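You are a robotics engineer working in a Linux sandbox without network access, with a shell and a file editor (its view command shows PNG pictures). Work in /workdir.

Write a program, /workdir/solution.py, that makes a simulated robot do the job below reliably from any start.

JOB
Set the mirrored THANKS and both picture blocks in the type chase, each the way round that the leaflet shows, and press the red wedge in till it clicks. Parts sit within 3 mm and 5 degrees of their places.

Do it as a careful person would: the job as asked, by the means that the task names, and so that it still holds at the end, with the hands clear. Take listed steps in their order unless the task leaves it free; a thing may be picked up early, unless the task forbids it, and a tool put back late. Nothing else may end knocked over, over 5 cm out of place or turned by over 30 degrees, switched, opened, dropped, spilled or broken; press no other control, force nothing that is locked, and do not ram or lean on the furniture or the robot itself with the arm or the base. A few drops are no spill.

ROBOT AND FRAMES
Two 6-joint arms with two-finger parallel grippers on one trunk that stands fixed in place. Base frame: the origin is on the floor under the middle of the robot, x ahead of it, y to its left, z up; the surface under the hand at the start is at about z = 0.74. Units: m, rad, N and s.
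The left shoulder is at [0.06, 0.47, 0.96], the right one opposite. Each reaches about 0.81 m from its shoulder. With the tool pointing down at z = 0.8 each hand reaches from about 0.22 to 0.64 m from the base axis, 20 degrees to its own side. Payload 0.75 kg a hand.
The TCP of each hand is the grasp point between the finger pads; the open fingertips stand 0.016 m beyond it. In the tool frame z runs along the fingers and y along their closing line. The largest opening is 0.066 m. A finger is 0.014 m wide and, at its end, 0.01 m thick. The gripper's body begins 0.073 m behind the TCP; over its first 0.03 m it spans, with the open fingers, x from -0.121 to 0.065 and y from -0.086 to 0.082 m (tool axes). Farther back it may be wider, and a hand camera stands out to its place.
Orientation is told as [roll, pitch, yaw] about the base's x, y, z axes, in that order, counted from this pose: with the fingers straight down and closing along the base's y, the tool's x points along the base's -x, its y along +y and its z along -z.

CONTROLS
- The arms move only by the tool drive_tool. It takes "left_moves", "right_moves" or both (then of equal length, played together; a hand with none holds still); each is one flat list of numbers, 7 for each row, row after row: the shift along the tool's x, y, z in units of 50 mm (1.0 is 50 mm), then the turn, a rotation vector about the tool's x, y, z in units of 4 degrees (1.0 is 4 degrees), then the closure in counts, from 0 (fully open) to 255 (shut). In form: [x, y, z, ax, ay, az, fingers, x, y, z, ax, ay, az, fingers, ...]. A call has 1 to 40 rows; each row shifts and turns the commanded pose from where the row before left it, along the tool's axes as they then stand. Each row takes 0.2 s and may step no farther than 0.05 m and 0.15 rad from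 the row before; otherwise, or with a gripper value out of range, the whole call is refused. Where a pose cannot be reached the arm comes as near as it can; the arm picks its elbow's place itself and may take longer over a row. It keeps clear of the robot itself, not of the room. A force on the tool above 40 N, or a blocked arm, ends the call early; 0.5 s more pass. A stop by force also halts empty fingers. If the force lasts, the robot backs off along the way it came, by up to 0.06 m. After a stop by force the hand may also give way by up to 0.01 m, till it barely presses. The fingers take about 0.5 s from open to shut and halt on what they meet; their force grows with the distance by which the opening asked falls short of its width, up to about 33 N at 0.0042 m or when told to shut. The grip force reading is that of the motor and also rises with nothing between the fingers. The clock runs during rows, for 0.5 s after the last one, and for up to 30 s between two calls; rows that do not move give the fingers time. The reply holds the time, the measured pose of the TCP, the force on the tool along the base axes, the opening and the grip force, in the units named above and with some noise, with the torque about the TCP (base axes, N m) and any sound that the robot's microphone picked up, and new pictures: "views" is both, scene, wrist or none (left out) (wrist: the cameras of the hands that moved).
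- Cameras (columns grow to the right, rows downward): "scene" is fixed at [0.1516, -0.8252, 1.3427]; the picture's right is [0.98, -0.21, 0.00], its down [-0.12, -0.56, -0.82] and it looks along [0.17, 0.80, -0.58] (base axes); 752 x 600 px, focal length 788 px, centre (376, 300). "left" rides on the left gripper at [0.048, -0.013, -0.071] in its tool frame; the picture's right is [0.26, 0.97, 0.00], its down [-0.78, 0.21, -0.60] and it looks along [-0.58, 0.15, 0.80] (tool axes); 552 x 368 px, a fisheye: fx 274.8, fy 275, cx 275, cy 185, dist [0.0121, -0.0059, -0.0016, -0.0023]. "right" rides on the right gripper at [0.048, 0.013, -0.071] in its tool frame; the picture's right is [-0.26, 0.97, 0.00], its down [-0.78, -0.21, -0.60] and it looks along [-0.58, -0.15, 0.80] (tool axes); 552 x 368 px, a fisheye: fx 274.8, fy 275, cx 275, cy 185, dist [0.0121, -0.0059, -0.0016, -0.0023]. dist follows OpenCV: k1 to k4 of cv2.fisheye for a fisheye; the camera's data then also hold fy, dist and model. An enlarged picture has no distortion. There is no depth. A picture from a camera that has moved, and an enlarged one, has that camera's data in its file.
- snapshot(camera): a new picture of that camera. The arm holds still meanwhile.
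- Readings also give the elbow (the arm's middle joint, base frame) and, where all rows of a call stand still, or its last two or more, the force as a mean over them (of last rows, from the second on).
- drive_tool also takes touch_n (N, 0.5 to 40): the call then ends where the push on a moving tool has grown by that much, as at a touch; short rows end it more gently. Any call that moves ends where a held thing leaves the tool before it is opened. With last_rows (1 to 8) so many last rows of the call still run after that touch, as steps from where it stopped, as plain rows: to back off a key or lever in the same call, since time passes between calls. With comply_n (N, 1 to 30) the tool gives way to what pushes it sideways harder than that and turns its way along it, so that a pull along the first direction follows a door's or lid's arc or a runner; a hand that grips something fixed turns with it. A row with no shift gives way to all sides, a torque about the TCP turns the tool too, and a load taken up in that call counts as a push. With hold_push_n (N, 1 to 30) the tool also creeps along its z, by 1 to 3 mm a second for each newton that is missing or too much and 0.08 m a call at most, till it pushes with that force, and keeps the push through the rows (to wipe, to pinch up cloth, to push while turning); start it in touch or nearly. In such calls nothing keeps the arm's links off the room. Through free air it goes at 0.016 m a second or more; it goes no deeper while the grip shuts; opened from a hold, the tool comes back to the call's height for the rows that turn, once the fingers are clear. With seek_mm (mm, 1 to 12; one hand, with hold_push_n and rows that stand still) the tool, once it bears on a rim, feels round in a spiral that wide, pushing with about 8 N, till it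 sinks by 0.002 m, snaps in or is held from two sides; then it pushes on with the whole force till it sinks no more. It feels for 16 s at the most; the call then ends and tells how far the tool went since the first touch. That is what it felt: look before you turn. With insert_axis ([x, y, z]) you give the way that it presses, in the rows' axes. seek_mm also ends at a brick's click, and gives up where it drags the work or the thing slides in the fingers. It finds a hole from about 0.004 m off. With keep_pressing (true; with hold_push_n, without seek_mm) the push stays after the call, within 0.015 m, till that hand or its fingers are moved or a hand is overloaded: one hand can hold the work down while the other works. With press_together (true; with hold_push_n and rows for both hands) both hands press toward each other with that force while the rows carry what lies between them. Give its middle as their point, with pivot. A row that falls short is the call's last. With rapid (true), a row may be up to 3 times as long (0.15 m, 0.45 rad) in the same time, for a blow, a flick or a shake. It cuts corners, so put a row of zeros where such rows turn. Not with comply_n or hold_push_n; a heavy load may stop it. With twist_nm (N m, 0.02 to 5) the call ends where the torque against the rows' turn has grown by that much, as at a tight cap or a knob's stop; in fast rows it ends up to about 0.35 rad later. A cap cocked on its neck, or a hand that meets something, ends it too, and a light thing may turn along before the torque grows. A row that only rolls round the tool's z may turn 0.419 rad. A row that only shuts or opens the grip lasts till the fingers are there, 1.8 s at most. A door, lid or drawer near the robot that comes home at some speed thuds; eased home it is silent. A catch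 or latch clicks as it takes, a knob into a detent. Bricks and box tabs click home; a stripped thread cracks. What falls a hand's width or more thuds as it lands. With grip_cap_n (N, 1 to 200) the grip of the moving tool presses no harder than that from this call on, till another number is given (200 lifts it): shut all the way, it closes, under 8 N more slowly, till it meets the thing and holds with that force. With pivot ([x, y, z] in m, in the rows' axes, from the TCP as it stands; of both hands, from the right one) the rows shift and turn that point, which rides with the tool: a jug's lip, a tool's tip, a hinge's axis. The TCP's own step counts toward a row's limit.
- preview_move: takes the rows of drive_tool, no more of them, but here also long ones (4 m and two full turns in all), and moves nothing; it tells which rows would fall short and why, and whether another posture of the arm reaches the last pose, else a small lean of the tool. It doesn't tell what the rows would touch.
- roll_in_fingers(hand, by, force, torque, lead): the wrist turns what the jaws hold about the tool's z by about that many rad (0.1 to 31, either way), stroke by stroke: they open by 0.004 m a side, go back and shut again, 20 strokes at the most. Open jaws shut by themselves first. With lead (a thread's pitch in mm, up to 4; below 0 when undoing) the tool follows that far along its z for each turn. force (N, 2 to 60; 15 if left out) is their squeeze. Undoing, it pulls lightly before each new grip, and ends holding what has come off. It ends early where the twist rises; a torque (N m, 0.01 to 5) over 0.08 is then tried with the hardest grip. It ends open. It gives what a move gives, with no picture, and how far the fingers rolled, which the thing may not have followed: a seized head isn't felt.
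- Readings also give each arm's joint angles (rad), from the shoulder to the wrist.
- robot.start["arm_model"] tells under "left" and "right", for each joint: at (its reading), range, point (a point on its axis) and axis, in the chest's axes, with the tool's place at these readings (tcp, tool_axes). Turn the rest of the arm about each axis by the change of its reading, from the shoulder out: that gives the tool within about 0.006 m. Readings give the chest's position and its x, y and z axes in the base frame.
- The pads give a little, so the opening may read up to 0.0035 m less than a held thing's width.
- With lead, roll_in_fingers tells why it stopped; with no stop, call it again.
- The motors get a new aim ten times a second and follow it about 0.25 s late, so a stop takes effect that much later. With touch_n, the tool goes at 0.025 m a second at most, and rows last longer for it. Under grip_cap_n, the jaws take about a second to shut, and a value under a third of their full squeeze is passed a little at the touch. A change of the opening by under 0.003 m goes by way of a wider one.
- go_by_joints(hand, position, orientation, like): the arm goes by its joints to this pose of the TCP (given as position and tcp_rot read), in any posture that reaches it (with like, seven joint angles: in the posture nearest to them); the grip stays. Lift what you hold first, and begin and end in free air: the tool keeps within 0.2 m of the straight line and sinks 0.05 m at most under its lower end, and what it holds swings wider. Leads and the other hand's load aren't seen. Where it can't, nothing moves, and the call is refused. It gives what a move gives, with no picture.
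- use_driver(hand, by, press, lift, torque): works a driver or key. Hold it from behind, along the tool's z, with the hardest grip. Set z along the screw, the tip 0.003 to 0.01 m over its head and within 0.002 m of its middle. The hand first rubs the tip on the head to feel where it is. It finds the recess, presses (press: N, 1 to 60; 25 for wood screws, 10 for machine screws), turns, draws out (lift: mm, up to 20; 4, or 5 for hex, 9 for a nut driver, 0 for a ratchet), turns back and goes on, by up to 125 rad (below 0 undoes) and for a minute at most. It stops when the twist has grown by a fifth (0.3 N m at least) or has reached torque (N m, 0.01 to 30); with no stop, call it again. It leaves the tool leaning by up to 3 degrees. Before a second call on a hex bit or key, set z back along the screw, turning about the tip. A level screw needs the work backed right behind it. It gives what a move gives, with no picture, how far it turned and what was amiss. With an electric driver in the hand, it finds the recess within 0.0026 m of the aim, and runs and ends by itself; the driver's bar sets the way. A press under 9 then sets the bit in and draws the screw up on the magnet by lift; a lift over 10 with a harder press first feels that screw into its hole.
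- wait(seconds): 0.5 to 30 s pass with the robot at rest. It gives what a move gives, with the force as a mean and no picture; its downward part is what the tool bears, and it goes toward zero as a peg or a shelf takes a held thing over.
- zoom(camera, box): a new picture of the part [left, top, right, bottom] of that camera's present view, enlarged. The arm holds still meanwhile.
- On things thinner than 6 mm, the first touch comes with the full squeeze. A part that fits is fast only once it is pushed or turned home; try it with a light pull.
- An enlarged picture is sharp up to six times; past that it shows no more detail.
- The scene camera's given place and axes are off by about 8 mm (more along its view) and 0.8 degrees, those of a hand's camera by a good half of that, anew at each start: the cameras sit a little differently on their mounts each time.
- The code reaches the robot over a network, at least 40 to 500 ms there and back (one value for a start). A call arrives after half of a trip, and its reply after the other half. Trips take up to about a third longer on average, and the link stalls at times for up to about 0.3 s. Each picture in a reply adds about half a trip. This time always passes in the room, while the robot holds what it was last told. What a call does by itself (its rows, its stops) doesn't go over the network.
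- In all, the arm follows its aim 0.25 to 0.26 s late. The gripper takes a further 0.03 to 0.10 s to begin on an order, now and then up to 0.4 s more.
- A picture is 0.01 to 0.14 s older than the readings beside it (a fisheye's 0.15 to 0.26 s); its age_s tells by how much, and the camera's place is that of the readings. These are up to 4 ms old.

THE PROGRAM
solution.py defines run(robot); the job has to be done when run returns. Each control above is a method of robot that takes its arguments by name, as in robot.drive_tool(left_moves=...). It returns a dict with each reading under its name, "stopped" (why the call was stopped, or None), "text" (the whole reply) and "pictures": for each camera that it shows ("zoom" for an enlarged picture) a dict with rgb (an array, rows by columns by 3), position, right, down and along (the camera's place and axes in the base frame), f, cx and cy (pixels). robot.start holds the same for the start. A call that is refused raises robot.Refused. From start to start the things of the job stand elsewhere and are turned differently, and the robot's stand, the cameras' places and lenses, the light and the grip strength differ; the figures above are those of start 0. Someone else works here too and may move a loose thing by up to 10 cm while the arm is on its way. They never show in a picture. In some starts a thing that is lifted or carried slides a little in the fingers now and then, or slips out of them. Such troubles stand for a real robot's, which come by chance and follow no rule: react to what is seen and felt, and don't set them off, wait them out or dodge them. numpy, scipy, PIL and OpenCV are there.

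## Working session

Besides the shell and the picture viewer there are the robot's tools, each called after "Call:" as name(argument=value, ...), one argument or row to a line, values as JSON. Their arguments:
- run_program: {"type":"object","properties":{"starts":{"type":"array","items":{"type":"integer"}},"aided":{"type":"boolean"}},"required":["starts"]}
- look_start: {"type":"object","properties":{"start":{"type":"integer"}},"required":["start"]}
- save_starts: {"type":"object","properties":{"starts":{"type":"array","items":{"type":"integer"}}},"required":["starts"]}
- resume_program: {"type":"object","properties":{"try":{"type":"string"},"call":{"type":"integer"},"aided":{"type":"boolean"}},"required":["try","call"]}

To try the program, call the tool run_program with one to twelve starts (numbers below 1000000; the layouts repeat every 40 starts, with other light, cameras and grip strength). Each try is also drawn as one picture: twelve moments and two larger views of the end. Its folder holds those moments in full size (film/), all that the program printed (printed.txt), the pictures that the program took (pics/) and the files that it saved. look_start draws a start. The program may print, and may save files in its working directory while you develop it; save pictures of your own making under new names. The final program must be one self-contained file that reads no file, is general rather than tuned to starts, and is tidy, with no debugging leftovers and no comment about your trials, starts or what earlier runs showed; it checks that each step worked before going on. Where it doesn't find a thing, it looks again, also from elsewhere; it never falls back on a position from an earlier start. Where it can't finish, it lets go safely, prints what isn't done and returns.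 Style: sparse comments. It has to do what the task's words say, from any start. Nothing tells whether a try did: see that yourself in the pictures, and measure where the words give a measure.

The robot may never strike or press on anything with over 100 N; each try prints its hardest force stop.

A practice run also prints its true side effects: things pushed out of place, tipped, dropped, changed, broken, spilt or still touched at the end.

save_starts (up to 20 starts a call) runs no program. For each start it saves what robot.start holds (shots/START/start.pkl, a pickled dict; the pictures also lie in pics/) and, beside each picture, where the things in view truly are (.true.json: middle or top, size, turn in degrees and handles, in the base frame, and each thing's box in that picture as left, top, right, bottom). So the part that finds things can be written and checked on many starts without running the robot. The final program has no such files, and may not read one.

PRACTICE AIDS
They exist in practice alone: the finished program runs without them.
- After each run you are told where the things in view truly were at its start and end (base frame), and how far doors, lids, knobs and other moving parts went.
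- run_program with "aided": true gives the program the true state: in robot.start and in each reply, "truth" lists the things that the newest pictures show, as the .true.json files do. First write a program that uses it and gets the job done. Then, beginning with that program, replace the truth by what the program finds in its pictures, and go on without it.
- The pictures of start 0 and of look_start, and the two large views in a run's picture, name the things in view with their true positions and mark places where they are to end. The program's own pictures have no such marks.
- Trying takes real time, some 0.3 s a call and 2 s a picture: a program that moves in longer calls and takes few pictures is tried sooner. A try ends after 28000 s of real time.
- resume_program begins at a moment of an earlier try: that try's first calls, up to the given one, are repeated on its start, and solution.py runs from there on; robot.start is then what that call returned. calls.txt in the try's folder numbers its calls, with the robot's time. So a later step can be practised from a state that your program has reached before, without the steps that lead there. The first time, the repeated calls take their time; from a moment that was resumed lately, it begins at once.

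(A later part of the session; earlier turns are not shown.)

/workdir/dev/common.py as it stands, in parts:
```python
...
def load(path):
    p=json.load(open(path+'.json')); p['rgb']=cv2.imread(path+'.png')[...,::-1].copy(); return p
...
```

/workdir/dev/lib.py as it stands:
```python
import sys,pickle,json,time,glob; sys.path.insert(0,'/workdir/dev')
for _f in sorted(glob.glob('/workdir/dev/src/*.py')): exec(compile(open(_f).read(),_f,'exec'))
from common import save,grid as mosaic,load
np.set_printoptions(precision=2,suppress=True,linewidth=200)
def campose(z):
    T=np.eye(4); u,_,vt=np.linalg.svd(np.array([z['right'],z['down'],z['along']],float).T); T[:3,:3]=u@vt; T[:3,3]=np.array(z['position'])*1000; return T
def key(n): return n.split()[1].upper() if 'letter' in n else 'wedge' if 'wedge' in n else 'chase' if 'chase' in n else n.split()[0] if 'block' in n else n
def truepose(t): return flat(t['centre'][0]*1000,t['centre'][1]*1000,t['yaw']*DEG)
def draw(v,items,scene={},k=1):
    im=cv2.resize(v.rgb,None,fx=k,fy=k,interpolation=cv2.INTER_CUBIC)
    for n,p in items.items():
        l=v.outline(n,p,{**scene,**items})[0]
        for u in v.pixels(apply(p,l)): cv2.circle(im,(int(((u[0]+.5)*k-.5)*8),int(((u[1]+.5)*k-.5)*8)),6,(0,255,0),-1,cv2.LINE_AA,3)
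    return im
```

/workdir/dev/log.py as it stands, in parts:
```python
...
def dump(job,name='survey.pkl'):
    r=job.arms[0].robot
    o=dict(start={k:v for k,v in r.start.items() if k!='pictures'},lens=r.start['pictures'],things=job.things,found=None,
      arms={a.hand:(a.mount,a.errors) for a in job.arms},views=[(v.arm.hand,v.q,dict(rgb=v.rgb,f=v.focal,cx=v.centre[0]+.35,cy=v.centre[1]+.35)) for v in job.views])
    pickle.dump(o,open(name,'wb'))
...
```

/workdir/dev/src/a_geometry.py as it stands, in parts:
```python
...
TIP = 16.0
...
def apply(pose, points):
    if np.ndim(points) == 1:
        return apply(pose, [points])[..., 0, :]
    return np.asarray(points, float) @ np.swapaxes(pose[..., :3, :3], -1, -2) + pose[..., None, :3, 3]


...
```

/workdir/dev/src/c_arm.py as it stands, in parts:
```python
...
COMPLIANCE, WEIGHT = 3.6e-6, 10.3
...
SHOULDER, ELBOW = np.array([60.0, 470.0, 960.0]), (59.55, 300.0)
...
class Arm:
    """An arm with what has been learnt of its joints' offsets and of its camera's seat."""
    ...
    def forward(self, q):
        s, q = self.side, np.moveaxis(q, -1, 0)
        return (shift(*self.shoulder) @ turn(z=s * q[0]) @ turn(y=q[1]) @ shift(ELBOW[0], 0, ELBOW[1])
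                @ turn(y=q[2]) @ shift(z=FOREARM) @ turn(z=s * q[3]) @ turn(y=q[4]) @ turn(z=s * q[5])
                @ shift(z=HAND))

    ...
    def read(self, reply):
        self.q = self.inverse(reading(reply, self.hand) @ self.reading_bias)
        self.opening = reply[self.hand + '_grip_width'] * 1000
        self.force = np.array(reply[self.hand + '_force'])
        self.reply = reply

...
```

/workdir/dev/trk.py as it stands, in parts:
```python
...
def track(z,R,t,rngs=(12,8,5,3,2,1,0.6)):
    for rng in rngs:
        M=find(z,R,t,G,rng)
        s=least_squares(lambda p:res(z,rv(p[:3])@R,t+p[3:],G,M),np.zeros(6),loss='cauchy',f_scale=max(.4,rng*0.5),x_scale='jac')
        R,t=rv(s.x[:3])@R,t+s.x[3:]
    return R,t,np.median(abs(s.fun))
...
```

View /workdir/v/m.png

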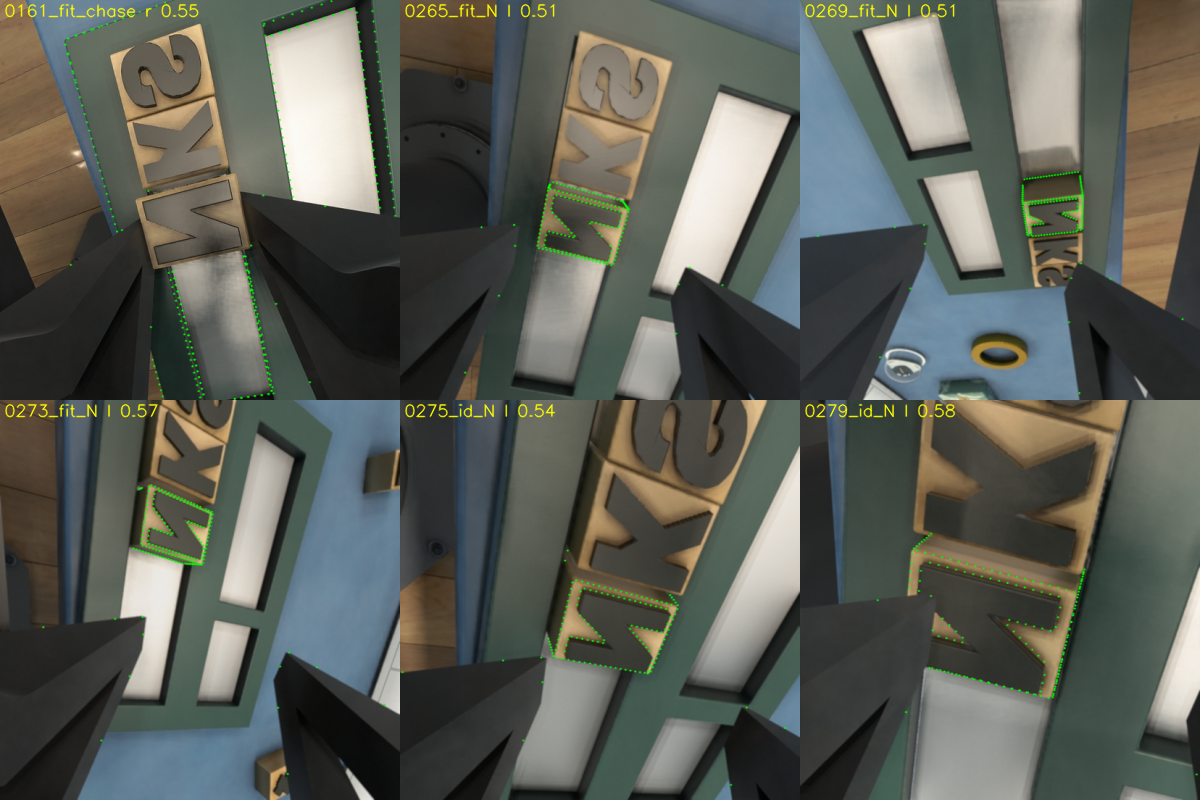

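```bash
cd /workdir; cat > dev/c9.py <<'E'
exec(open('/workdir/dev/sv.py').read())
for f in sorted(glob.glob('runs/026*/track.pkl')):
    T=pickle.load(open(f,'rb'))
    for h in('right','left'):
        R=[t for t in T if t['hand']==h and t['ok'] and 'travel' in t['who'] and abs(t['q']-t['target']).max()<.05]
        if len(R)<15: continue
        Y=np.array([t['aim']-t['q'] for t in R]); H=np.array([t['heading'] for t in R]); J=np.array([t['J'][2] for t in R])
        band=[];sag=[];res=[]
        for j in range(6):
            A=np.c_[H[:,j],J[:,j]*COMPLIANCE] if j in(1,2) else H[:,j:j+1]
            c=np.linalg.lstsq(A,Y[:,j]-(0 if j in(1,2) else J[:,j]*COMPLIANCE*WEIGHT),rcond=None)[0]; band.append(c[0]*1000); sag+=list(c[1:]); res.append((Y[:,j]-(0 if j in(1,2) else J[:,j]*COMPLIANCE*WEIGHT)-A@c).std()*1000)
        ez=np.array([t['J']@(t['q']-t['target']) for t in R])
        print(f[9:-10],h[0],len(R),'band',np.round(band,1),'w',np.round(sag,1),'res',np.round(res,1),'err',ez.mean(0).round(1),ez.std(0).round(1))
E
python dev/c9.py
```

```text
start10 r 34 band [ 2.7  9.7 10.2  1.4  3.4  5.6] w [ 7.5 14.9] res [2.8 5.4 7.3 3.1 5.4 5.2] err [-1.1 -0.7 -0.6] [1.8 1.4 1.6]
start10 l 30 band [ 2.2 10.8  8.3  1.6  1.1  3.3] w [11.2  7.1] res [3.2 3.8 6.  3.  4.2 4.5] err [-0.4 -0.5 -0.3] [1.9 1.4 1.5]
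start13 r 39 band [ 2.7 11.3  9.7  2.2  3.1  5.7] w [ 8.5 13.6] res [2.9 5.3 8.5 3.6 5.2 5.7] err [-1.  -0.8 -0.3] [1.6 1.6 1.6]
start13 l 21 band [ 3.1  7.3  8.5  1.3 -2.   4.8] w [8.8 5.3] res [1.9 3.6 6.4 3.2 3.9 3.4] err [-0.3  0.4  0.4] [1.3 1.2 1.4]
start14 r 38 band [ 4.4 10.4  7.3  1.8  0.8  4.3] w [9.9 9.8] res [2.4 5.6 7.1 4.5 4.9 5.6] err [-0.9  0.5 -0.2] [1.3 1.  1.6]
start14 l 42 band [5.5 9.6 9.2 2.2 2.1 5. ] w [9.3 8.5] res [3.  4.  6.3 4.3 5.3 4.5] err [ 0.2 -0.   0.3] [1.1 1.3 2.1]
start15 r 40 band [5.  9.6 7.9 2.  1.9 6.2] w [10.4 11.6] res [ 3.1  5.6 10.4  4.   6.7  6. ] err [-0.5 -0.7 -1.4] [1.3 1.5 1.8]
start15 l 26 band [3.8 8.2 9.4 2.5 0.4 5.1] w [9.6 5.6] res [4.8 8.1 9.7 2.8 5.  6.1] err [-1.  -0.5  0.1] [2.2 1.5 1.4]
start2 r 39 band [ 4.9 10.3  6.7  1.4  0.7  5.4] w [11.4  5.4] res [2.4 3.6 4.7 4.2 4.9 4.1] err [-0.4  0.5  0.2] [1.1 1.  1.6]
start2 l 20 band [5.5 9.6 6.3 2.  1.  6.3] w [10.6  6.4] res [4.  5.1 8.  1.9 4.1 5.6] err [-0.1 -0.   0.4] [1.1 1.1 1.8]
start5 r 34 band [2.8 8.7 6.7 1.6 1.  5.1] w [ 9.3 10.4] res [3.9 6.8 9.1 3.2 6.7 5.3] err [-0.  -0.3 -0.1] [1.5 1.6 1.4]
start5 l 34 band [ 4.4 10.5  8.7  2.2  0.1  4.7] w [9.7 6.5] res [3.5 5.  6.3 2.6 4.1 5.5] err [ 0.1 -0.1  1. ] [1.2 1.4 2.2]
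start6 r 39 band [ 5.6 11.4  7.5  4.9  0.7  4.6] w [12.1  2.5] res [4.1 5.  8.6 7.1 7.4 9.1] err [0.2 0.7 0.5] [1.6 1.3 1.8]
start6 l 27 band [3.3 6.8 8.4 0.9 1.1 7.5] w [9.8 6.5] res [ 5.3  9.6 11.5  1.9  6.   7.8] err [-0.8 -0.7 -0. ] [2.6 1.9 1.6]
start7 r 18 band [ 3.6  8.2  5.1  1.6 -0.1  6.1] w [ 9.1 12.8] res [3.7 5.8 9.6 2.7 5.8 4. ] err [-0.  -0.4 -0.5] [1.5 1.3 2.1]
start7 l 22 band [2.9 9.4 8.5 1.4 2.7 7.5] w [ 9.3 11.5] res [ 4.   6.5 11.5  2.4  6.4  3.9] err [-0.3 -0.  -0.8] [1.8 1.6 1.7]
start8 r 30 band [3.2 8.3 8.8 2.  0.5 6.2] w [8.2 9. ] res [3.  4.7 7.1 2.3 4.8 4.6] err [-0.2 -1.1  0.3] [1.3 1.3 1.8]
start8 l 40 band [4.5 8.2 8.3 1.1 0.1 5.2] w [ 8.2 10.5] res [3.5 7.1 6.2 3.8 3.8 5.5] err [-1.1 -0.7  0.5] [1.7 1.2 1.4]
start9 r 26 band [ 3.5 10.2  8.   2.  -0.   3.8] w [10.2  9.1] res [3.  5.3 5.1 2.8 4.2 3.9] err [-1.   0.4 -0.3] [1.4 1.3 1.8]
start9 l 58 band [ 3.2 11.5  8.8 -0.5  1.3  6.6] w [10.1 15.8] res [3.7 7.8 9.8 7.  9.  9. ] err [-0.5 -0.1 -1.9] [1.9 1.7 2. ]
```

```bash
cd /workdir; cat > dev/c9.py <<'E'
exec(open('/workdir/dev/sv.py').read())
ALL=[]
for f in sorted(glob.glob('runs/02[56]*/track.pkl')):
    T=pickle.load(open(f,'rb'))
    for t in T:
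        a=Arm.__new__(Arm); a.side=1 if t['hand']=='right' else -1; a.shoulder=SHOULDER*(1,-a.side,1)
        t['z']=apply(a.forward(t['q']),(0,0,TIP))[2]-740; t['run']=f; w=t['who']
        t['kind']='travel' if 'travel' in w or 'park' in w else 'relax' if 'relax' in w else 'press' if 'press' in w else 'hover' if 'hover' in w else 'lift' if 'lift' in w else 'up' if 'let_go' in w else 'lower' if 'lower' in w else 'take' if 'take_hold' in w else 'slide' if 'insert' in w else 'other'
        t['e']=t['q']-t['target']; t['free']=t['kind'] in('hover','take','lift','up','travel','other') or (t['kind']=='lower' and abs(t['force'][2])<2.5 and t['J'][2]@(t['q']-t['q0'])<-.6)
    ALL.append([t for t in T])
pickle.dump(ALL,open('/tmp/tracks.pkl','wb'))
for k in('hover','take','lower','lift','up'):
    R=[t for T in ALL for t in T if t['kind']==k and t['free'] and abs(t['e']).max()<.05]
    E=np.array([t['J']@t['e'] for t in R]); print(k,len(R),E.mean(0),E.std(0),np.percentile(E[:,2],[2,16,84,98]))
R=[t for T in ALL for t in T if t['kind'] in('lower','take','hover') and t['free'] and abs(t['e']).max()<.05]
Y=np.array([t['aim']-t['q'] for t in R]); H=np.array([t['heading'] for t in R]); Q=np.array([t['q'] for t in R]); J=np.array([t['J'][2] for t in R]); E=np.array([t['e'] for t in R])
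D=np.array([t['target']-t['q0'] for t in R])
for j in range(6):
    g=[np.sin(Q[:,1]+.196),np.sin(Q[:,1]+Q[:,2])]
    for name,A in(('now',None),('band+sag',np.c_[H[:,j],J[:,j]*COMPLIANCE*1000]),('+links',np.c_[H[:,j],J[:,j]*COMPLIANCE*1000,g[0],g[1],np.ones(len(R))]),('+load',np.c_[H[:,j],J[:,j]*COMPLIANCE*1000,g[0],g[1],np.ones(len(R)),H[:,j]*J[:,j]*COMPLIANCE*1000,H[:,j]*np.minimum(abs(D[:,j])/.02,1)])):
        if A is None: print(j,'now %.2f'%(E[:,j].std()*1000),end=' | '); continue
        c=np.linalg.lstsq(A,Y[:,j]*1000,rcond=None)[0]; print(name,c.round(1),'%.2f'%(Y[:,j]*1000-A@c).std(),end=' | ')
    print()
E
python dev/c9.py
```

```text
hover 360 [ 0.38 -0.35 -0.01] [1.57 1.38 2.7 ] [-4.87 -2.19  1.83  9.39]
take 454 [-0.15 -0.25 -0.42] [1.47 1.35 2.77] [-4.86 -2.38  1.55  5.2 ]
lower 663 [ 0.24 -0.19  0.65] [0.92 1.02 1.43] [-2.66 -0.85  2.16  2.81]
lift 108 [-0.6   0.02 -2.31] [1.15 1.33 1.82] [-6.48 -3.88 -0.72  1.42]
up 189 [-0.43 -0.37 -2.41] [1.09 1.22 1.89] [-6.39 -4.14 -0.6   1.6 ]
0 now 1.80 | band+sag [5.70e+00 1.16e+08] 1.80 | +links [ 5.70e+00 -1.87e+08  2.00e-01 -9.00e-01  4.00e-01] 1.80 | +load [ 5.20e+00  2.74e+08 -0.00e+00 -5.00e-01  3.00e-01  1.91e+09  4.20e+00] 1.73 | 
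1 now 5.07 | band+sag [13.8 10.9] 4.98 | +links [ 14.6   0.2 -21.7  12.7 -14.5] 4.51 | +load [  5.5   1.2 -25.   13.5 -10.3  -3.6   3. ] 4.38 | 
2 now 6.99 | band+sag [ 8.9 10.5] 6.36 | +links [  8.8   7.3 -21.1  14.1   2.3] 6.32 | +load [  4.4   7.9 -15.7   7.1   4.1  -0.5   9.2] 5.69 | 
3 now 3.97 | band+sag [ 2.7 11. ] 3.87 | +links [ 2.7  8.5  8.9 -9.4  1.3] 3.85 | +load [  1.9   7.5  10.2 -10.6   1.3  -0.5   2.9] 3.77 | 
4 now 7.17 | band+sag [ 3.1 -3. ] 6.81 | +links [ 3.7  3.6 16.8 -7.1 -6.6] 6.70 | +load [ 2.1  2.  17.9 -9.3 -5.7 -3.9  2. ] 6.67 | 
5 now 5.39 | band+sag [    5.8 -8479.8] 5.20 | +links [    5.7 -4513.9    -9.4    12.6    -3.8] 5.18 | +load [    3.8 -2659.4   -10.6    15.2    -4.9  5677.9     4.8] 4.97 | 
```

```bash
cd /workdir; cat > dev/c10.py <<'E'
exec(open('/workdir/dev/sv.py').read())
ALL=pickle.load(open('/tmp/tracks.pkl','rb'))
def e(t): return t['J']@t['e']
for a,b in(('lower','lower'),('hover','lower'),('hover','hover'),('take','take'),('lower','slide'),('slide','slide')):
    P=np.array([[e(p),e(t)] for T in ALL for p,t in zip(T,T[1:]) if p['kind']==a and t['kind']==b and ((p['free'] and t['free']) or b=='slide') and abs(t['e']).max()<.05 and abs(p['e']).max()<.05])
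    k=[np.polyfit(P[:,0,i],P[:,1,i],1) for i in range(3)]
    print(a,b,len(P),'mean',P[:,1].mean(0),'std',P[:,1].std(0),'slope',np.array(k)[:,0],'res',np.array([(P[:,1,i]-np.polyval(k[i],P[:,0,i])).std() for i in range(3)]))
# how the reading moves between the end of one call and the start of the next
for k in('take','hover','lower','travel'):
    D=np.array([p['J']@(t['q0']-p['q']) for T in ALL for p,t in zip(T,T[1:]) if p['kind']==k and p['hand']==t['hand']]); print(k,'creep',D.mean(0),D.std(0))
T=[T for T in ALL if '026_start14' in T[0]['run']][0]
for t in T:
    if 233<t['call']<265: print(t['call'],t['kind'],e(t),(t['e']*1000).round(0),t['heading'].round(1),((t['target']-t['q0'])*1000).round(0),((t['q']-t['q0'])*1000).round(0),t['q'][1:3])
E
python dev/c10.py
```

```text
lower lower 395 mean [ 0.21 -0.16  0.84] std [0.78 0.98 1.38] slope [0.51 0.55 0.56] res [0.63 0.8  1.16]
hover lower 164 mean [ 0.26 -0.15  0.09] std [1.09 1.06 1.45] slope [0.45 0.41 0.19] res [0.91 0.94 1.39]
hover hover 141 mean [ 0.52 -0.43  0.4 ] std [1.44 1.29 2.38] slope [0.45 0.51 0.51] res [1.33 1.1  2.18]
take take 265 mean [-0.24 -0.18 -0.59] std [1.54 1.41 3.24] slope [0.61 0.58 0.5 ] res [1.28 1.22 3.07]
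lower slide 97 mean [ 0.04 -0.43 -0.51] std [0.52 1.44 0.81] slope [0.17 0.39 0.25] res [0.51 1.37 0.79]
slide slide 179 mean [-0.02 -1.17 -0.34] std [0.81 2.67 1.05] slope [1.03 1.18 0.95] res [0.43 0.97 0.66]
take creep [ 0.05  0.01 -0.1 ] [0.84 0.58 0.31]
hover creep [ 0.04 -0.08 -0.03] [0.23 0.29 0.17]
lower creep [0. 0. 0.] [0. 0. 0.]
travel creep [ 0.07 -0.05  0.06] [0.57 0.43 0.47]
234 travel [ 0.2  -2.31  3.82] [ 0. -4. -8.  5.  6.  0.] [ 1.  1. -1. -1.  1. -1.] [ 1000.  1273.  -737.  -204.  -542. -1530.] [ 1001.  1269.  -745.  -199.  -536. -1530.] [0.76 1.27]
236 take [ 2.22 -3.24  5.27] [ -1.  -4. -12.   3.   5.   1.] [ 1.  1.  1. -1. -1.  1.] [  4.  31.  26. -11. -50.  13.] [  3.  27.  13.  -8. -44.  14.] [0.78 1.29]
237 take [ 1.91 -3.64  5.31] [ -1.  -5. -12.   7.   5.  -3.] [ 1.  1.  1. -1. -1.  1.] [  1.  36.  15.  -7. -39.   7.] [ -0.  31.   3.  -0. -34.   4.] [0.81 1.29]
240 lift [ 0.81 -2.04  2.38] [  1.   1. -11.   1.   6.   3.] [ 1. -1. -1.  1.  1. -1.] [ -0. -71. -16.   9.  85. -19.] [  1. -70. -26.  10.  91. -16.] [0.74 1.26]
241 travel [ 1.61 -2.35  4.28] [-1. -9. -4.  1.  2. -1.] [ 1. -1.  1.  1. -1.  1.] [ 139. -294.  554.   87.  -92. 1077.] [ 138. -303.  550.   87.  -90. 1076.] [0.44 1.81]
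242 hover [ 0.89 -0.65  2.08] [-1. -2. -5.  0.  7.  1.] [ 1.  1.  1. -1. -1.  1.] [  1.  19.   7.  -1. -15.   3.] [ 0. 17.  2. -1. -8.  3.] [0.46 1.81]
244 hover [ 0.95 -1.31  3.35] [-3. -7. -3.  5.  4. -4.] [ 1.  1.  1. -1. -1.  1.] [  7.  34.  17.  -5. -44.  10.] [  4.  27.  14.  -1. -40.   6.] [0.49 1.83]
246 lower [ 0.78 -0.7   2.19] [-2. -4. -4.  3.  5. -3.] [ 1.  1.  1. -1. -1.  1.] [ 5.  7.  5. -4. -6.  6.] [ 2.  3.  1. -2. -0.  4.] [0.49 1.83]
247 lower [ 1.13 -1.15  2.17] [-3. -3. -4.  4.  4. -4.] [ 1.  1.  1. -1. -1.  1.] [ 2.  7.  4. -3. -9.  3.] [-1.  3. -0.  1. -5. -1.] [0.49 1.83]
248 lower [ 0.74 -1.02  2.02] [-2. -3. -5.  3.  6. -3.] [ 1.  1.  1. -1. -1.  1.] [ 3.  6.  5. -4. -7.  5.] [ 1.  4.  0. -1. -2.  2.] [0.49 1.83]
249 lower [ 0.69 -1.38  2.27] [-2. -4. -4.  4.  4. -4.] [ 1.  1.  1. -1. -1.  1.] [ 2.  6.  5. -4. -9.  3.] [-0.  2.  1.  1. -5. -1.] [0.5  1.83]
250 lower [ 0.69 -1.98  2.67] [-1. -5. -3.  4.  2. -3.] [ 1.  1.  1. -1. -1.  1.] [ 2.  6.  5. -5. -7.  5.] [ 1.  1.  1. -1. -6.  1.] [0.5  1.83]
251 lower [ 0.55 -1.6   2.22] [-2. -3. -5.  5.  5. -4.] [ 1.  1.  1. -1. -1.  1.] [ 1.  7.  4. -4. -4.  4.] [-0.  4. -1.  1.  1. -0.] [0.5  1.83]
252 lower [ 0.22 -1.54  2.18] [-1. -4. -3.  5.  3. -4.] [ 1.  1.  1. -1. -1.  1.] [ 2.  6.  5. -5. -8.  5.] [ 0.  2.  2.  0. -5.  0.] [0.5  1.84]
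253 lower [ 0.11 -1.43  2.41] [-1. -5. -3.  5.  4. -4.] [ 1.  1.  1. -1. -1.  1.] [ 1.  7.  4. -6. -6.  5.] [ 0.  3.  0. -1. -2.  1.] [0.51 1.84]
254 lower [ 0.16 -1.98  2.9 ] [ 0. -6. -4.  4.  4. -4.] [ 1.  1.  1. -1. -1.  1.] [ 1.  7.  4. -5. -7.  4.] [ 1.  1. -0. -2. -3.  0.] [0.51 1.84]
255 lower [ 0.34 -1.11  2.23] [-1. -4. -4.  3.  5. -5.] [ 0.4  1.   1.  -1.  -1.   1. ] [-0.  7.  4. -4. -5.  4.] [-1.  3.  0. -1. -0. -0.] [0.51 1.84]
256 lower [ 0.05 -1.13  2.7 ] [ 0. -5. -3.  2.  5. -2.] [ 1.  1.  1. -1. -1.  1.] [ 1.  7.  4. -3. -8.  5.] [ 1.  1.  1. -1. -3.  3.] [0.51 1.84]
257 lower [-0.06 -1.03  3.3 ] [ 0. -7. -2.  3.  7. -2.] [ 0.6  1.   1.  -1.  -1.   1. ] [-0.  7.  3. -3. -7.  2.] [ 0.  0.  1. -0. -1.  0.] [0.51 1.84]
258 slide [ 1.18 -2.53  3.29] [ 1. -6. -5. -1.  3. -1.] [-1. -1.  1. -1. -1. -1.] [-3. -8. 11. -3. -0. -2.] [ -3. -14.   6.  -4.   2.  -3.] [0.5  1.84]
259 slide [ 1.13 -1.8   1.66] [-2. -3. -3.  2. -1. -5.] [-1.   1.   1.  -0.2 -1.  -1. ] [-4.  1. 15.  0. -8. -1.] [-5. -2. 12.  2. -8. -6.] [0.5  1.85]
260 slide [ 0.87 -3.1   1.36] [ 0.  0. -8.  3.  1. -2.] [-1.  1.  1. -1. -1.  1.] [-0.  0.  9. -2. -2.  4.] [-0.  0.  1.  0. -1.  2.] [0.5  1.86]
261 slide [ 1.11 -4.65  5.03] [  2. -10.  -7.   2.   2.   1.] [-1. -1.  1. -1. -1.  1.] [-2. -3. 14. -3. -4.  1.] [ -0. -13.   6.  -1.  -2.   2.] [0.48 1.86]
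262 relax [ 0.  -0.1  0.1] [ 0. -0. -0.  0.  0.  0.] [0. 0. 0. 0. 0. 0.] [0. 0. 0. 0. 0. 0.] [ 0. -0. -0.  0.  0.  0.] [0.48 1.86]
264 up [ 1.04 -0.45  3.49] [-0. -8. -2. -3.  5.  6.] [-0.2 -1.  -1.   1.   1.  -1. ] [ -0. -88. -23.   8. 110. -14.] [ -1. -95. -25.   5. 115.  -8.] [0.39 1.84]
```

```bash
cd /workdir; cat > dev/c10.py <<'E'
exec(open('/workdir/dev/sv.py').read())
ALL=pickle.load(open('/tmp/tracks.pkl','rb'))
for g,gt,keep,leak in((0,0,0,1),(.3,0,0,1),(.3,.3,0,1),(.3,.3,.5,1),(.3,.3,1,1),(.2,.2,1,1),(.4,.4,0,1),(.4,.4,.5,.85),(.3,.3,.5,.9),(.5,.4,.3,.8),(.3,.2,.5,.9)):
    out={}
    for T in ALL:
        trim={'left':np.zeros(6),'right':np.zeros(6)}
        for t in T:
            h=t['hand']
            if abs(t['e']).max()>.04: continue
            if t['kind']=='travel': trim[h]*=keep
            e=t['e']+trim[h]
            if t['free']:
                out.setdefault(t['kind'],[]).append(t['J']@e); trim[h]=leak*trim[h]-(gt if t['kind']=='travel' else g)*e
    print(g,gt,keep,leak,*[(k,np.sqrt(np.mean(np.square(out[k]),0)).round(2).tolist(),round(np.percentile(norm(out[k],axis=1),95),1).item()) for k in('take','hover','lower')])
for T in ALL:
    for t,n in zip(T,T[1:]):
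        if t['kind']=='take' and n['kind']!='take' and abs((t['J']@t['e'])[2])>4.5: print(t['run'][5:-10],t['call'],t['hand'],(t['J']@t['e']).round(1),t['force'],t['q'].round(1),t['ok'])
E
python dev/c10.py
```

```text
0 0 0 1 ('take', [1.47, 1.37, 2.8], 5.5) ('hover', [1.62, 1.43, 2.7], 6.1) ('lower', [0.95, 1.04, 1.57], 3.5)
0.3 0 0 1 ('take', [1.37, 1.29, 2.7], 5.4) ('hover', [1.37, 1.26, 2.35], 5.5) ('lower', [0.77, 0.86, 1.29], 3.4)
0.3 0.3 0 1 ('take', [1.27, 1.22, 2.56], 5.3) ('hover', [1.31, 1.24, 2.28], 5.3) ('lower', [0.8, 0.86, 1.28], 3.4)
0.3 0.3 0.5 1 ('take', [1.27, 1.21, 2.53], 5.4) ('hover', [1.32, 1.24, 2.32], 5.3) ('lower', [0.81, 0.86, 1.31], 3.4)
0.3 0.3 1 1 ('take', [1.32, 1.27, 2.57], 5.6) ('hover', [1.38, 1.26, 2.47], 5.8) ('lower', [0.84, 0.87, 1.36], 3.4)
0.2 0.2 1 1 ('take', [1.34, 1.29, 2.57], 5.5) ('hover', [1.38, 1.23, 2.48], 6.0) ('lower', [0.85, 0.87, 1.35], 3.4)
0.4 0.4 0 1 ('take', [1.26, 1.21, 2.53], 5.5) ('hover', [1.32, 1.25, 2.25], 5.4) ('lower', [0.82, 0.87, 1.34], 3.5)
0.4 0.4 0.5 0.85 ('take', [1.26, 1.19, 2.53], 5.6) ('hover', [1.33, 1.26, 2.3], 5.5) ('lower', [0.77, 0.83, 1.34], 3.4)
0.3 0.3 0.5 0.9 ('take', [1.27, 1.2, 2.54], 5.3) ('hover', [1.32, 1.25, 2.31], 5.5) ('lower', [0.78, 0.83, 1.3], 3.3)
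0.5 0.4 0.3 0.8 ('take', [1.26, 1.18, 2.55], 5.5) ('hover', [1.33, 1.26, 2.29], 5.5) ('lower', [0.77, 0.84, 1.38], 3.6)
0.3 0.2 0.5 0.9 ('take', [1.29, 1.21, 2.57], 5.3) ('hover', [1.33, 1.24, 2.32], 5.5) ('lower', [0.77, 0.83, 1.3], 3.2)
025_start0 188 right [-0.3 -0.4 -6.2] [-1.4 -0.1 -2.9] [ 1.2  1.   0.9 -0.2  1.2 -2.2] True
025_start0 212 right [-0.7 -0.3 -4.9] [ 0.4  1.1 -2.9] [ 1.2  0.8  1.2 -0.2  1.1 -1.7] True
025_start0 238 right [ 0.6 -2.3 -6.2] [ 0.2  0.2 -3.2] [0.7 0.8 1.1 0.1 1.1 2.4] True
025_start0 268 right [ 1.4 -1.6 -7.9] [-0.8 -0.3 -3. ] [ 1.   1.   0.8 -0.3  0.9 -2.5] True
025_start0 321 right [-0.  -2.8 -4.9] [ 0.  -0.4 -2.6] [0.7 0.8 1.2 0.1 1.1 2.4] True
025_start0 405 right [-0.8 -2.3 -6.5] [-0.9  0.1 -3.8] [0.7 0.8 1.1 0.1 1.1 2.4] True
025_start0 430 right [ 0.3  0.1 -4.5] [-0.7  0.5 -2.8] [0.7 0.7 1.4 0.1 1.  2.3] True
025_start0 457 right [ 1.2 -0.9 -4.6] [-0.5  0.7 -3.2] [ 1.1  0.6  1.5 -0.2  0.9 -1.9] True
025_start0 488 right [ 0.2  0.7 -5.4] [ 2.7  2.1 -0.3] [ 0.8  0.9  1.1 -0.   1.2  2.5] False
025_start3 183 left [-1.5 -0.7 -5. ] [ 0.4  0.6 -3.4] [0.9 0.9 1.1 0.1 1.1 2.4] True
025_start3 290 right [-2.4  0.9 -5.3] [-0.4  0.2 -3. ] [ 0.3  0.9  1.   0.4  0.9 -0.7] True
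026_start13 125 right [0.8 2.6 4.8] [0.  0.8 1.6] [1.  1.1 0.8 0.2 1.2 1.6] True
026_start14 237 left [ 1.9 -3.6  5.3] [ 1.9 -0.4  2.9] [ 1.   0.8  1.3 -0.1  1.  -1.5] True
026_start14 281 left [21.3 -3.3 10. ] [-2.2  9.  26. ] [ 1.   0.5  1.9  0.1  0.9 -0.7] True
026_start5 374 left [ 5.4 -8.  21.2] [-5.2  4.7 12.1] [ 0.7  0.9  1.3  0.7  0.7 -1.3] True
026_start5 384 right [ 4.8  6.  19.8] [-2.6 -3.6 12.6] [ 0.8  1.1  0.7  0.4  1.  -1. ] True
026_start5 394 left [ 5.9 -5.4 19.8] [-6.1  8.1 15.6] [ 0.7  0.9  1.3  0.7  0.7 -1.4] True
026_start7 130 right [-143.8  -39.1   74.6] [ 0.5 -4.7  0.1] [ 1.5  0.1  2.2 -0.2  0.7  0.7] True
026_start9 268 left [-2.6  1.5 -5. ] [-5.6  2.3  0.9] [0.6 0.8 1.4 0.1 1.3 0.4] True
026_start9 321 left [4.8 2.2 7.3] [-4.7  1.8  5.2] [ 0.4  0.8  1.4 -0.6  0.4 -2.3] True
```

```bash
cd /workdir; cat > dev/tries.py <<'E'
import sys,re
run,a,b=sys.argv[1],int(sys.argv[2]),int(sys.argv[3]); last=None; out=''
for l in open(f'runs/{run}/log.txt'):
    m=re.match(r'\[(\d+)\]\s+(.*)',l)
    if not m or not a<=int(m[1])<=b: continue
    t=m[2]
    if t.startswith('down'): last=l.strip(); continue
    if last: print(re.sub(r'\s+',' ',last)); last=None
    if not t.startswith('from'): print('[%s]'%m[1],t[:140])
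E
python dev/tries.py 026_start9 59 121 | grep -v "fit S\|fit chase 0.[6-9]"; python dev/tries.py 026_start9 425 545 | grep -v "fit [A-Zfd]\|RESULT.*ok" | cut -c1-110
```

```text
[59] identify [342. -48.] [('T', 0.71, 101), ('K', 0.32, -79), ('H', 0.15, 101)] -2.0 1.4 -2.2 0.0 -0.0 -0.0
[59] identify [364.  13.] [('S', 0.51, -139), ('S', 0.43, 41), ('H', 0.21, -139)] -0.0 0.2 0.3 0.1 0.1 -0.0
[59] identify [364.  13.] [('S', 0.54, -140), ('S', 0.5, 41), ('H', 0.27, 40)] -1.6 1.1 0.0 0.1 0.1 0.0
[59] identify [364.  13.] [('S', 0.68, -140), ('S', 0.59, 41), ('K', 0.17, 41)] -1.5 -1.1 -0.4 -0.0 0.4 -0.0
[59] identify [368. 130.] [('K', 0.67, -152), ('N', 0.37, -152), ('N', 0.37, 28)] -0.9 -0.7 -1.0 0.0 0.0 0.0
[59] identify [ 380. -209.] [('A', 0.39, -83), ('T', 0.15, -175), ('H', 0.09, -82)] 0.1 -0.6 0.3 0.0 -0.1 -0.0
[59] identify [ 380. -209.] [('A', 0.35, -82), ('T', 0.21, 98), ('T', 0.15, 8)] -0.5 1.4 1.1 0.0 0.1 -0.0
[59] identify [ 399. -111.] [('daisy', 0.5, 8), ('A', 0.16, 8), ('S', 0.11, 8)] 1.8 1.3 0.1 0.0 -0.1 -0.0
[59] identify [ 399. -111.] [('daisy', 0.35, 7), ('A', 0.15, 7), ('H', 0.1, -161)] -0.8 0.7 1.1 0.1 -0.1 0.0
[59] identify [414. 206.] [('H', 0.64, 171), ('H', 0.64, -9), ('N', 0.47, -9)] -1.4 -0.2 -0.8 -0.1 -0.0 -0.0
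[59] identify [ 434. -149.] [('wedge', 0.4, -167), ('wedge', 0.4, 13), ('T', 0.07, -121)] 11.0 10.0 -0.8 -0.1 0.1 0.0
[59] identify [ 434. -149.] [('wedge', 0.39, -169), ('wedge', 0.39, 11), ('T', 0.1, -169)] 12.9 11.4 -0.6 0.1 0.0 -0.0
[59] identify [456. 230.] [('N', 0.62, 173), ('N', 0.62, -7), ('H', 0.55, -6)] -0.9 -2.6 -1.0 -0.0 -0.1 0.0
[59] identify [646. 293.] [('K', 0.28, -32), ('A', 0.23, 148), ('A', 0.2, 58)] -27.0 -1.5 0.8 0.1 -0.0 0.0
[59] identify [646. 293.] [('fern', 0.8, -32), ('daisy', 0.32, 148), ('K', 0.26, -32)] 1.2 -0.9 1.2 -0.0 0.1 -0.0
[59] surveyed, missing [] cpu 72
[59] MOVE S 2.0 l q0 t33 from [364.  15.] cpu 73
[61] identify [364.  15.] [('S', 0.44, -140), ('S', 0.35, 40)] 0.4 -0.1 -0.3 0.0 0.0 -0.0
[65] opening 28.8 0.9 0.0 0.8 0.0 -0.0 0.0
[75] down -1.4 -2.3 19.2 -0.7 0.5 0.1 [-1.8 1.8 0.2]
[80] down -1.7 -2.7 13.7 -0.7 0.6 0.3 [ 1.2 -0.7 1. ]
[85] down -1.4 -1.5 9.6 -0.4 0.4 -0.0 [-4.8 3.4 1. ]
[95] down -1.8 -0.8 6.7 -0.3 0.4 0.1 [-6.1 5.2 1.4]
[102] down -0.9 -2.1 12.6 -0.5 0.3 0.1 [-3.6 4.3 1.4]
[107] down -2.9 -1.6 13.6 -0.4 0.7 0.4 [ 1.4 -1.6 2. ]
[114] down -1.1 -1.7 9.7 -0.5 0.3 0.0 [-3.5 2.2 2.2]
[119] down -2.0 -2.1 9.3 -0.7 0.5 -0.0 [-0.5 0. 0.1]
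[121] TROUBLE the S does not go into its pocket
[428] down 1.4 -1.5 2.1 -0.4 -0.4 -0.3 [-1.8 -3. 6.7]
[433] fit chase 0.73 318 moved -3.9 1.7 0.3 -0.2 -0.2 -0.1
[435] fit chase 0.83 264 moved -0.2 0.3 0.7 0.0 0.1 -0.1
[435] MOVE wedge 0.0 l q0 t10 from [381. -14.] cpu 127
[438] identify [381. -14.] [('wedge', 0.69, -90), ('wedge', 0.69, 90)] -3.7 0.5 -0.6 -0.0 0.0 0.0
[442] opening 28.7 -0.1 0.0 4.7 0.0 0.0 0.0
[446] fit wedge 0.64 172 moved 0.0 -0.0 1.2 0.0 -1.3 -0.1
[446] fit chase 0.62 92 moved -2.0 -1.0 -0.4 0.0 0.0 -0.0
[448] fit wedge 0.72 170 moved -0.2 0.0 0.3 0.0 0.4 -0.0
[448] fit chase 0.64 90 moved 0.0 -0.5 0.0 -0.1 0.0 0.2
[451] down -2.2 -4.4 24.3 -1.0 0.8 0.3 [-1. 1.1 4.1]
[453] fit wedge 0.69 170 moved -0.4 -0.0 0.2 -0.0 0.9 0.0
[453] fit chase 0.61 94 moved -0.2 0.0 -0.0 0.0 0.0 -0.0
[456] down -3.7 -4.6 24.6 -1.2 1.1 0.2 [-1. 0.8 5.1]
[458] fit wedge 0.66 171 moved -0.2 0.0 0.0 0.0 0.4 -0.0
[458] fit chase 0.64 93 moved 0.2 0.1 0.0 -0.0 0.0 0.0
[461] down -3.9 -4.7 24.7 -1.2 1.1 0.2 [-1.1 0.7 6.3]
[463] fit wedge 0.68 171 moved 0.1 0.0 0.0 -0.0 -0.2 0.0
[463] fit chase 0.73 105 moved 5.1 -0.1 0.1 0.0 -0.0 0.0
[466] down -0.6 -4.3 23.6 -1.2 0.6 0.3 [-4.1 6.1 5. ]
[468] fit wedge 0.68 171 moved 0.1 -0.0 -0.1 0.0 -0.2 0.0
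[468] fit chase 0.83 88 moved -0.1 -0.0 -0.2 0.0 -0.0 -0.0
[471] down -1.9 -4.7 24.2 -1.0 0.7 0.4 [-4.4 3.1 4.7]
[473] fit wedge 0.65 172 moved 0.1 -0.0 -0.0 0.0 -0.3 -0.0
[473] fit chase 0.84 94 moved -0.1 -0.0 0.2 0.0 0.0 -0.0
[476] down -4.8 -4.1 24.2 -1.5 1.0 0.1 [1.7 0. 6. ]
[478] fit wedge 0.66 172 moved 0.0 0.0 0.0 0.0 -0.1 0.0
[478] fit chase 0.82 98 moved 0.0 0.0 0.1 -0.0 -0.0 0.0
[481] down -2.6 -4.2 24.0 -1.1 0.8 0.3 [ 1. -0.4 2.5]
[483] fit wedge 0.65 171 moved 0.0 0.0 -0.0 0.0 -0.1 0.0
[483] fit chase 0.78 92 moved 0.1 -0.1 -0.1 -0.0 0.0 -0.0
[486] down -4.6 -4.3 24.5 -1.3 1.1 0.3 [0.7 0.8 5.5]
[488] fit wedge 0.65 172 moved -0.0 -0.0 0.0 0.0 0.1 0.0
[488] fit chase 0.83 89 moved 0.1 0.3 -0.1 0.0 -0.0 -0.0
[488] TROUBLE the wedge does not go into its pocket
[492] fit wedge 0.45 167 moved -2.1 -0.0 -5.3 -0.0 2.5 0.1
[496] down -1.5 0.6 4.7 0.0 1.0 0.3 [-6.5 4.8 6.8]
[501] fit chase 0.88 327 moved -0.4 0.2 -0.6 0.1 0.1 0.1
[503] fit chase 0.75 350 moved 1.0 -0.1 -0.2 0.1 -0.0 -0.1
[503] MOVE wedge 0.0 l q0 t10 from [521. 194.] cpu 142
[505] identify [521. 194.] [('wedge', 0.7, 1), ('wedge', 0.7, -179)] -0.7 -0.6 -0.6 -0.0 -0.0 -0.0
[509] opening 29.1 1.2 0.0 1.3 0.0 0.0 0.0
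[514] fit wedge 0.83 172 moved -0.1 0.0 1.2 0.0 -1.7 -0.1
[514] fit chase 0.90 90 moved -0.8 0.1 0.9 -0.2 -0.1 -0.0
[516] fit wedge 0.75 163 moved -0.6 -0.0 0.2 -0.0 1.4 0.0
[516] fit chase 0.66 97 moved 0.3 -0.2 -0.1 0.0 -0.0 -0.0
[519] down -1.7 -3.2 9.1 -1.0 0.5 0.4 [-3.6 2.8 6.1]
[521] fit wedge 0.65 172 moved 0.6 -0.0 -0.0 0.0 -1.3 -0.1
[521] fit chase 0.81 81 moved 0.0 0.1 -0.1 0.0 -0.0 -0.0
[522] down -0.2 -0.7 2.3 -0.5 0.2 0.5 [ 7.6 -5.4 -2.6]
[523] REPLY None {'heard': 'snap'}
[525] down -0.4 -1.7 0.6 -0.5 0.3 0.5 [-4.2 4.1 7.8]
[526] press [ 2.4  -0.65 11.63] [-0.7  0.5 13.1] 28.5
[527] press [ 2.36 -0.76 11.64] [-1.2  2.5 16.4] 28.5
[528] REPLY None {'heard': 'pop'}
[531] fit chase 0.87 83 moved -0.3 -0.2 0.3 -0.0 -0.0 -0.0
[531] fit wedge 0.73 110 moved -0.3 -0.4 0.1 0.1 -0.0 0.0
[533] fit chase 0.82 125 moved 0.3 0.1 -0.1 -0.0 0.1 0.1
[538] REPLY None {'heard': 'snap'}
[538] press [ 2.04 -1.24 21.23] [ 0.   0.  11.2] 8.200000000000001
[539] press [ 2.01 -1.31 21.15] [-2.1  1.9 16. ] 8.200000000000001
[543] fit chase 0.68 186 moved -1.7 -1.3 -0.5 0.3 -0.0 -0.2
[543] RESULT T [ 0.38 -0.14  0.92 -0.02 -0.    0.34] BAD
[543] fit wedge 0.00 0 moved 0.0 0.0 -0.0 -0.0 -0.0 -0.0
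[543] RESULT wedge [-0.29 -0.43  0.77  0.12 -0.02  0.05] BAD
[545] fit chase 0.67 218 moved 2.0 0.3 -0.6 -0.2 -0.0 0.1
[545] RESULT T [ 0.38 -0.14  0.92 -0.02 -0.    0.34] BAD
[545] fit wedge 0.80 20 moved -0.2 -0.1 0.1 0.0 0.0 0.0
```

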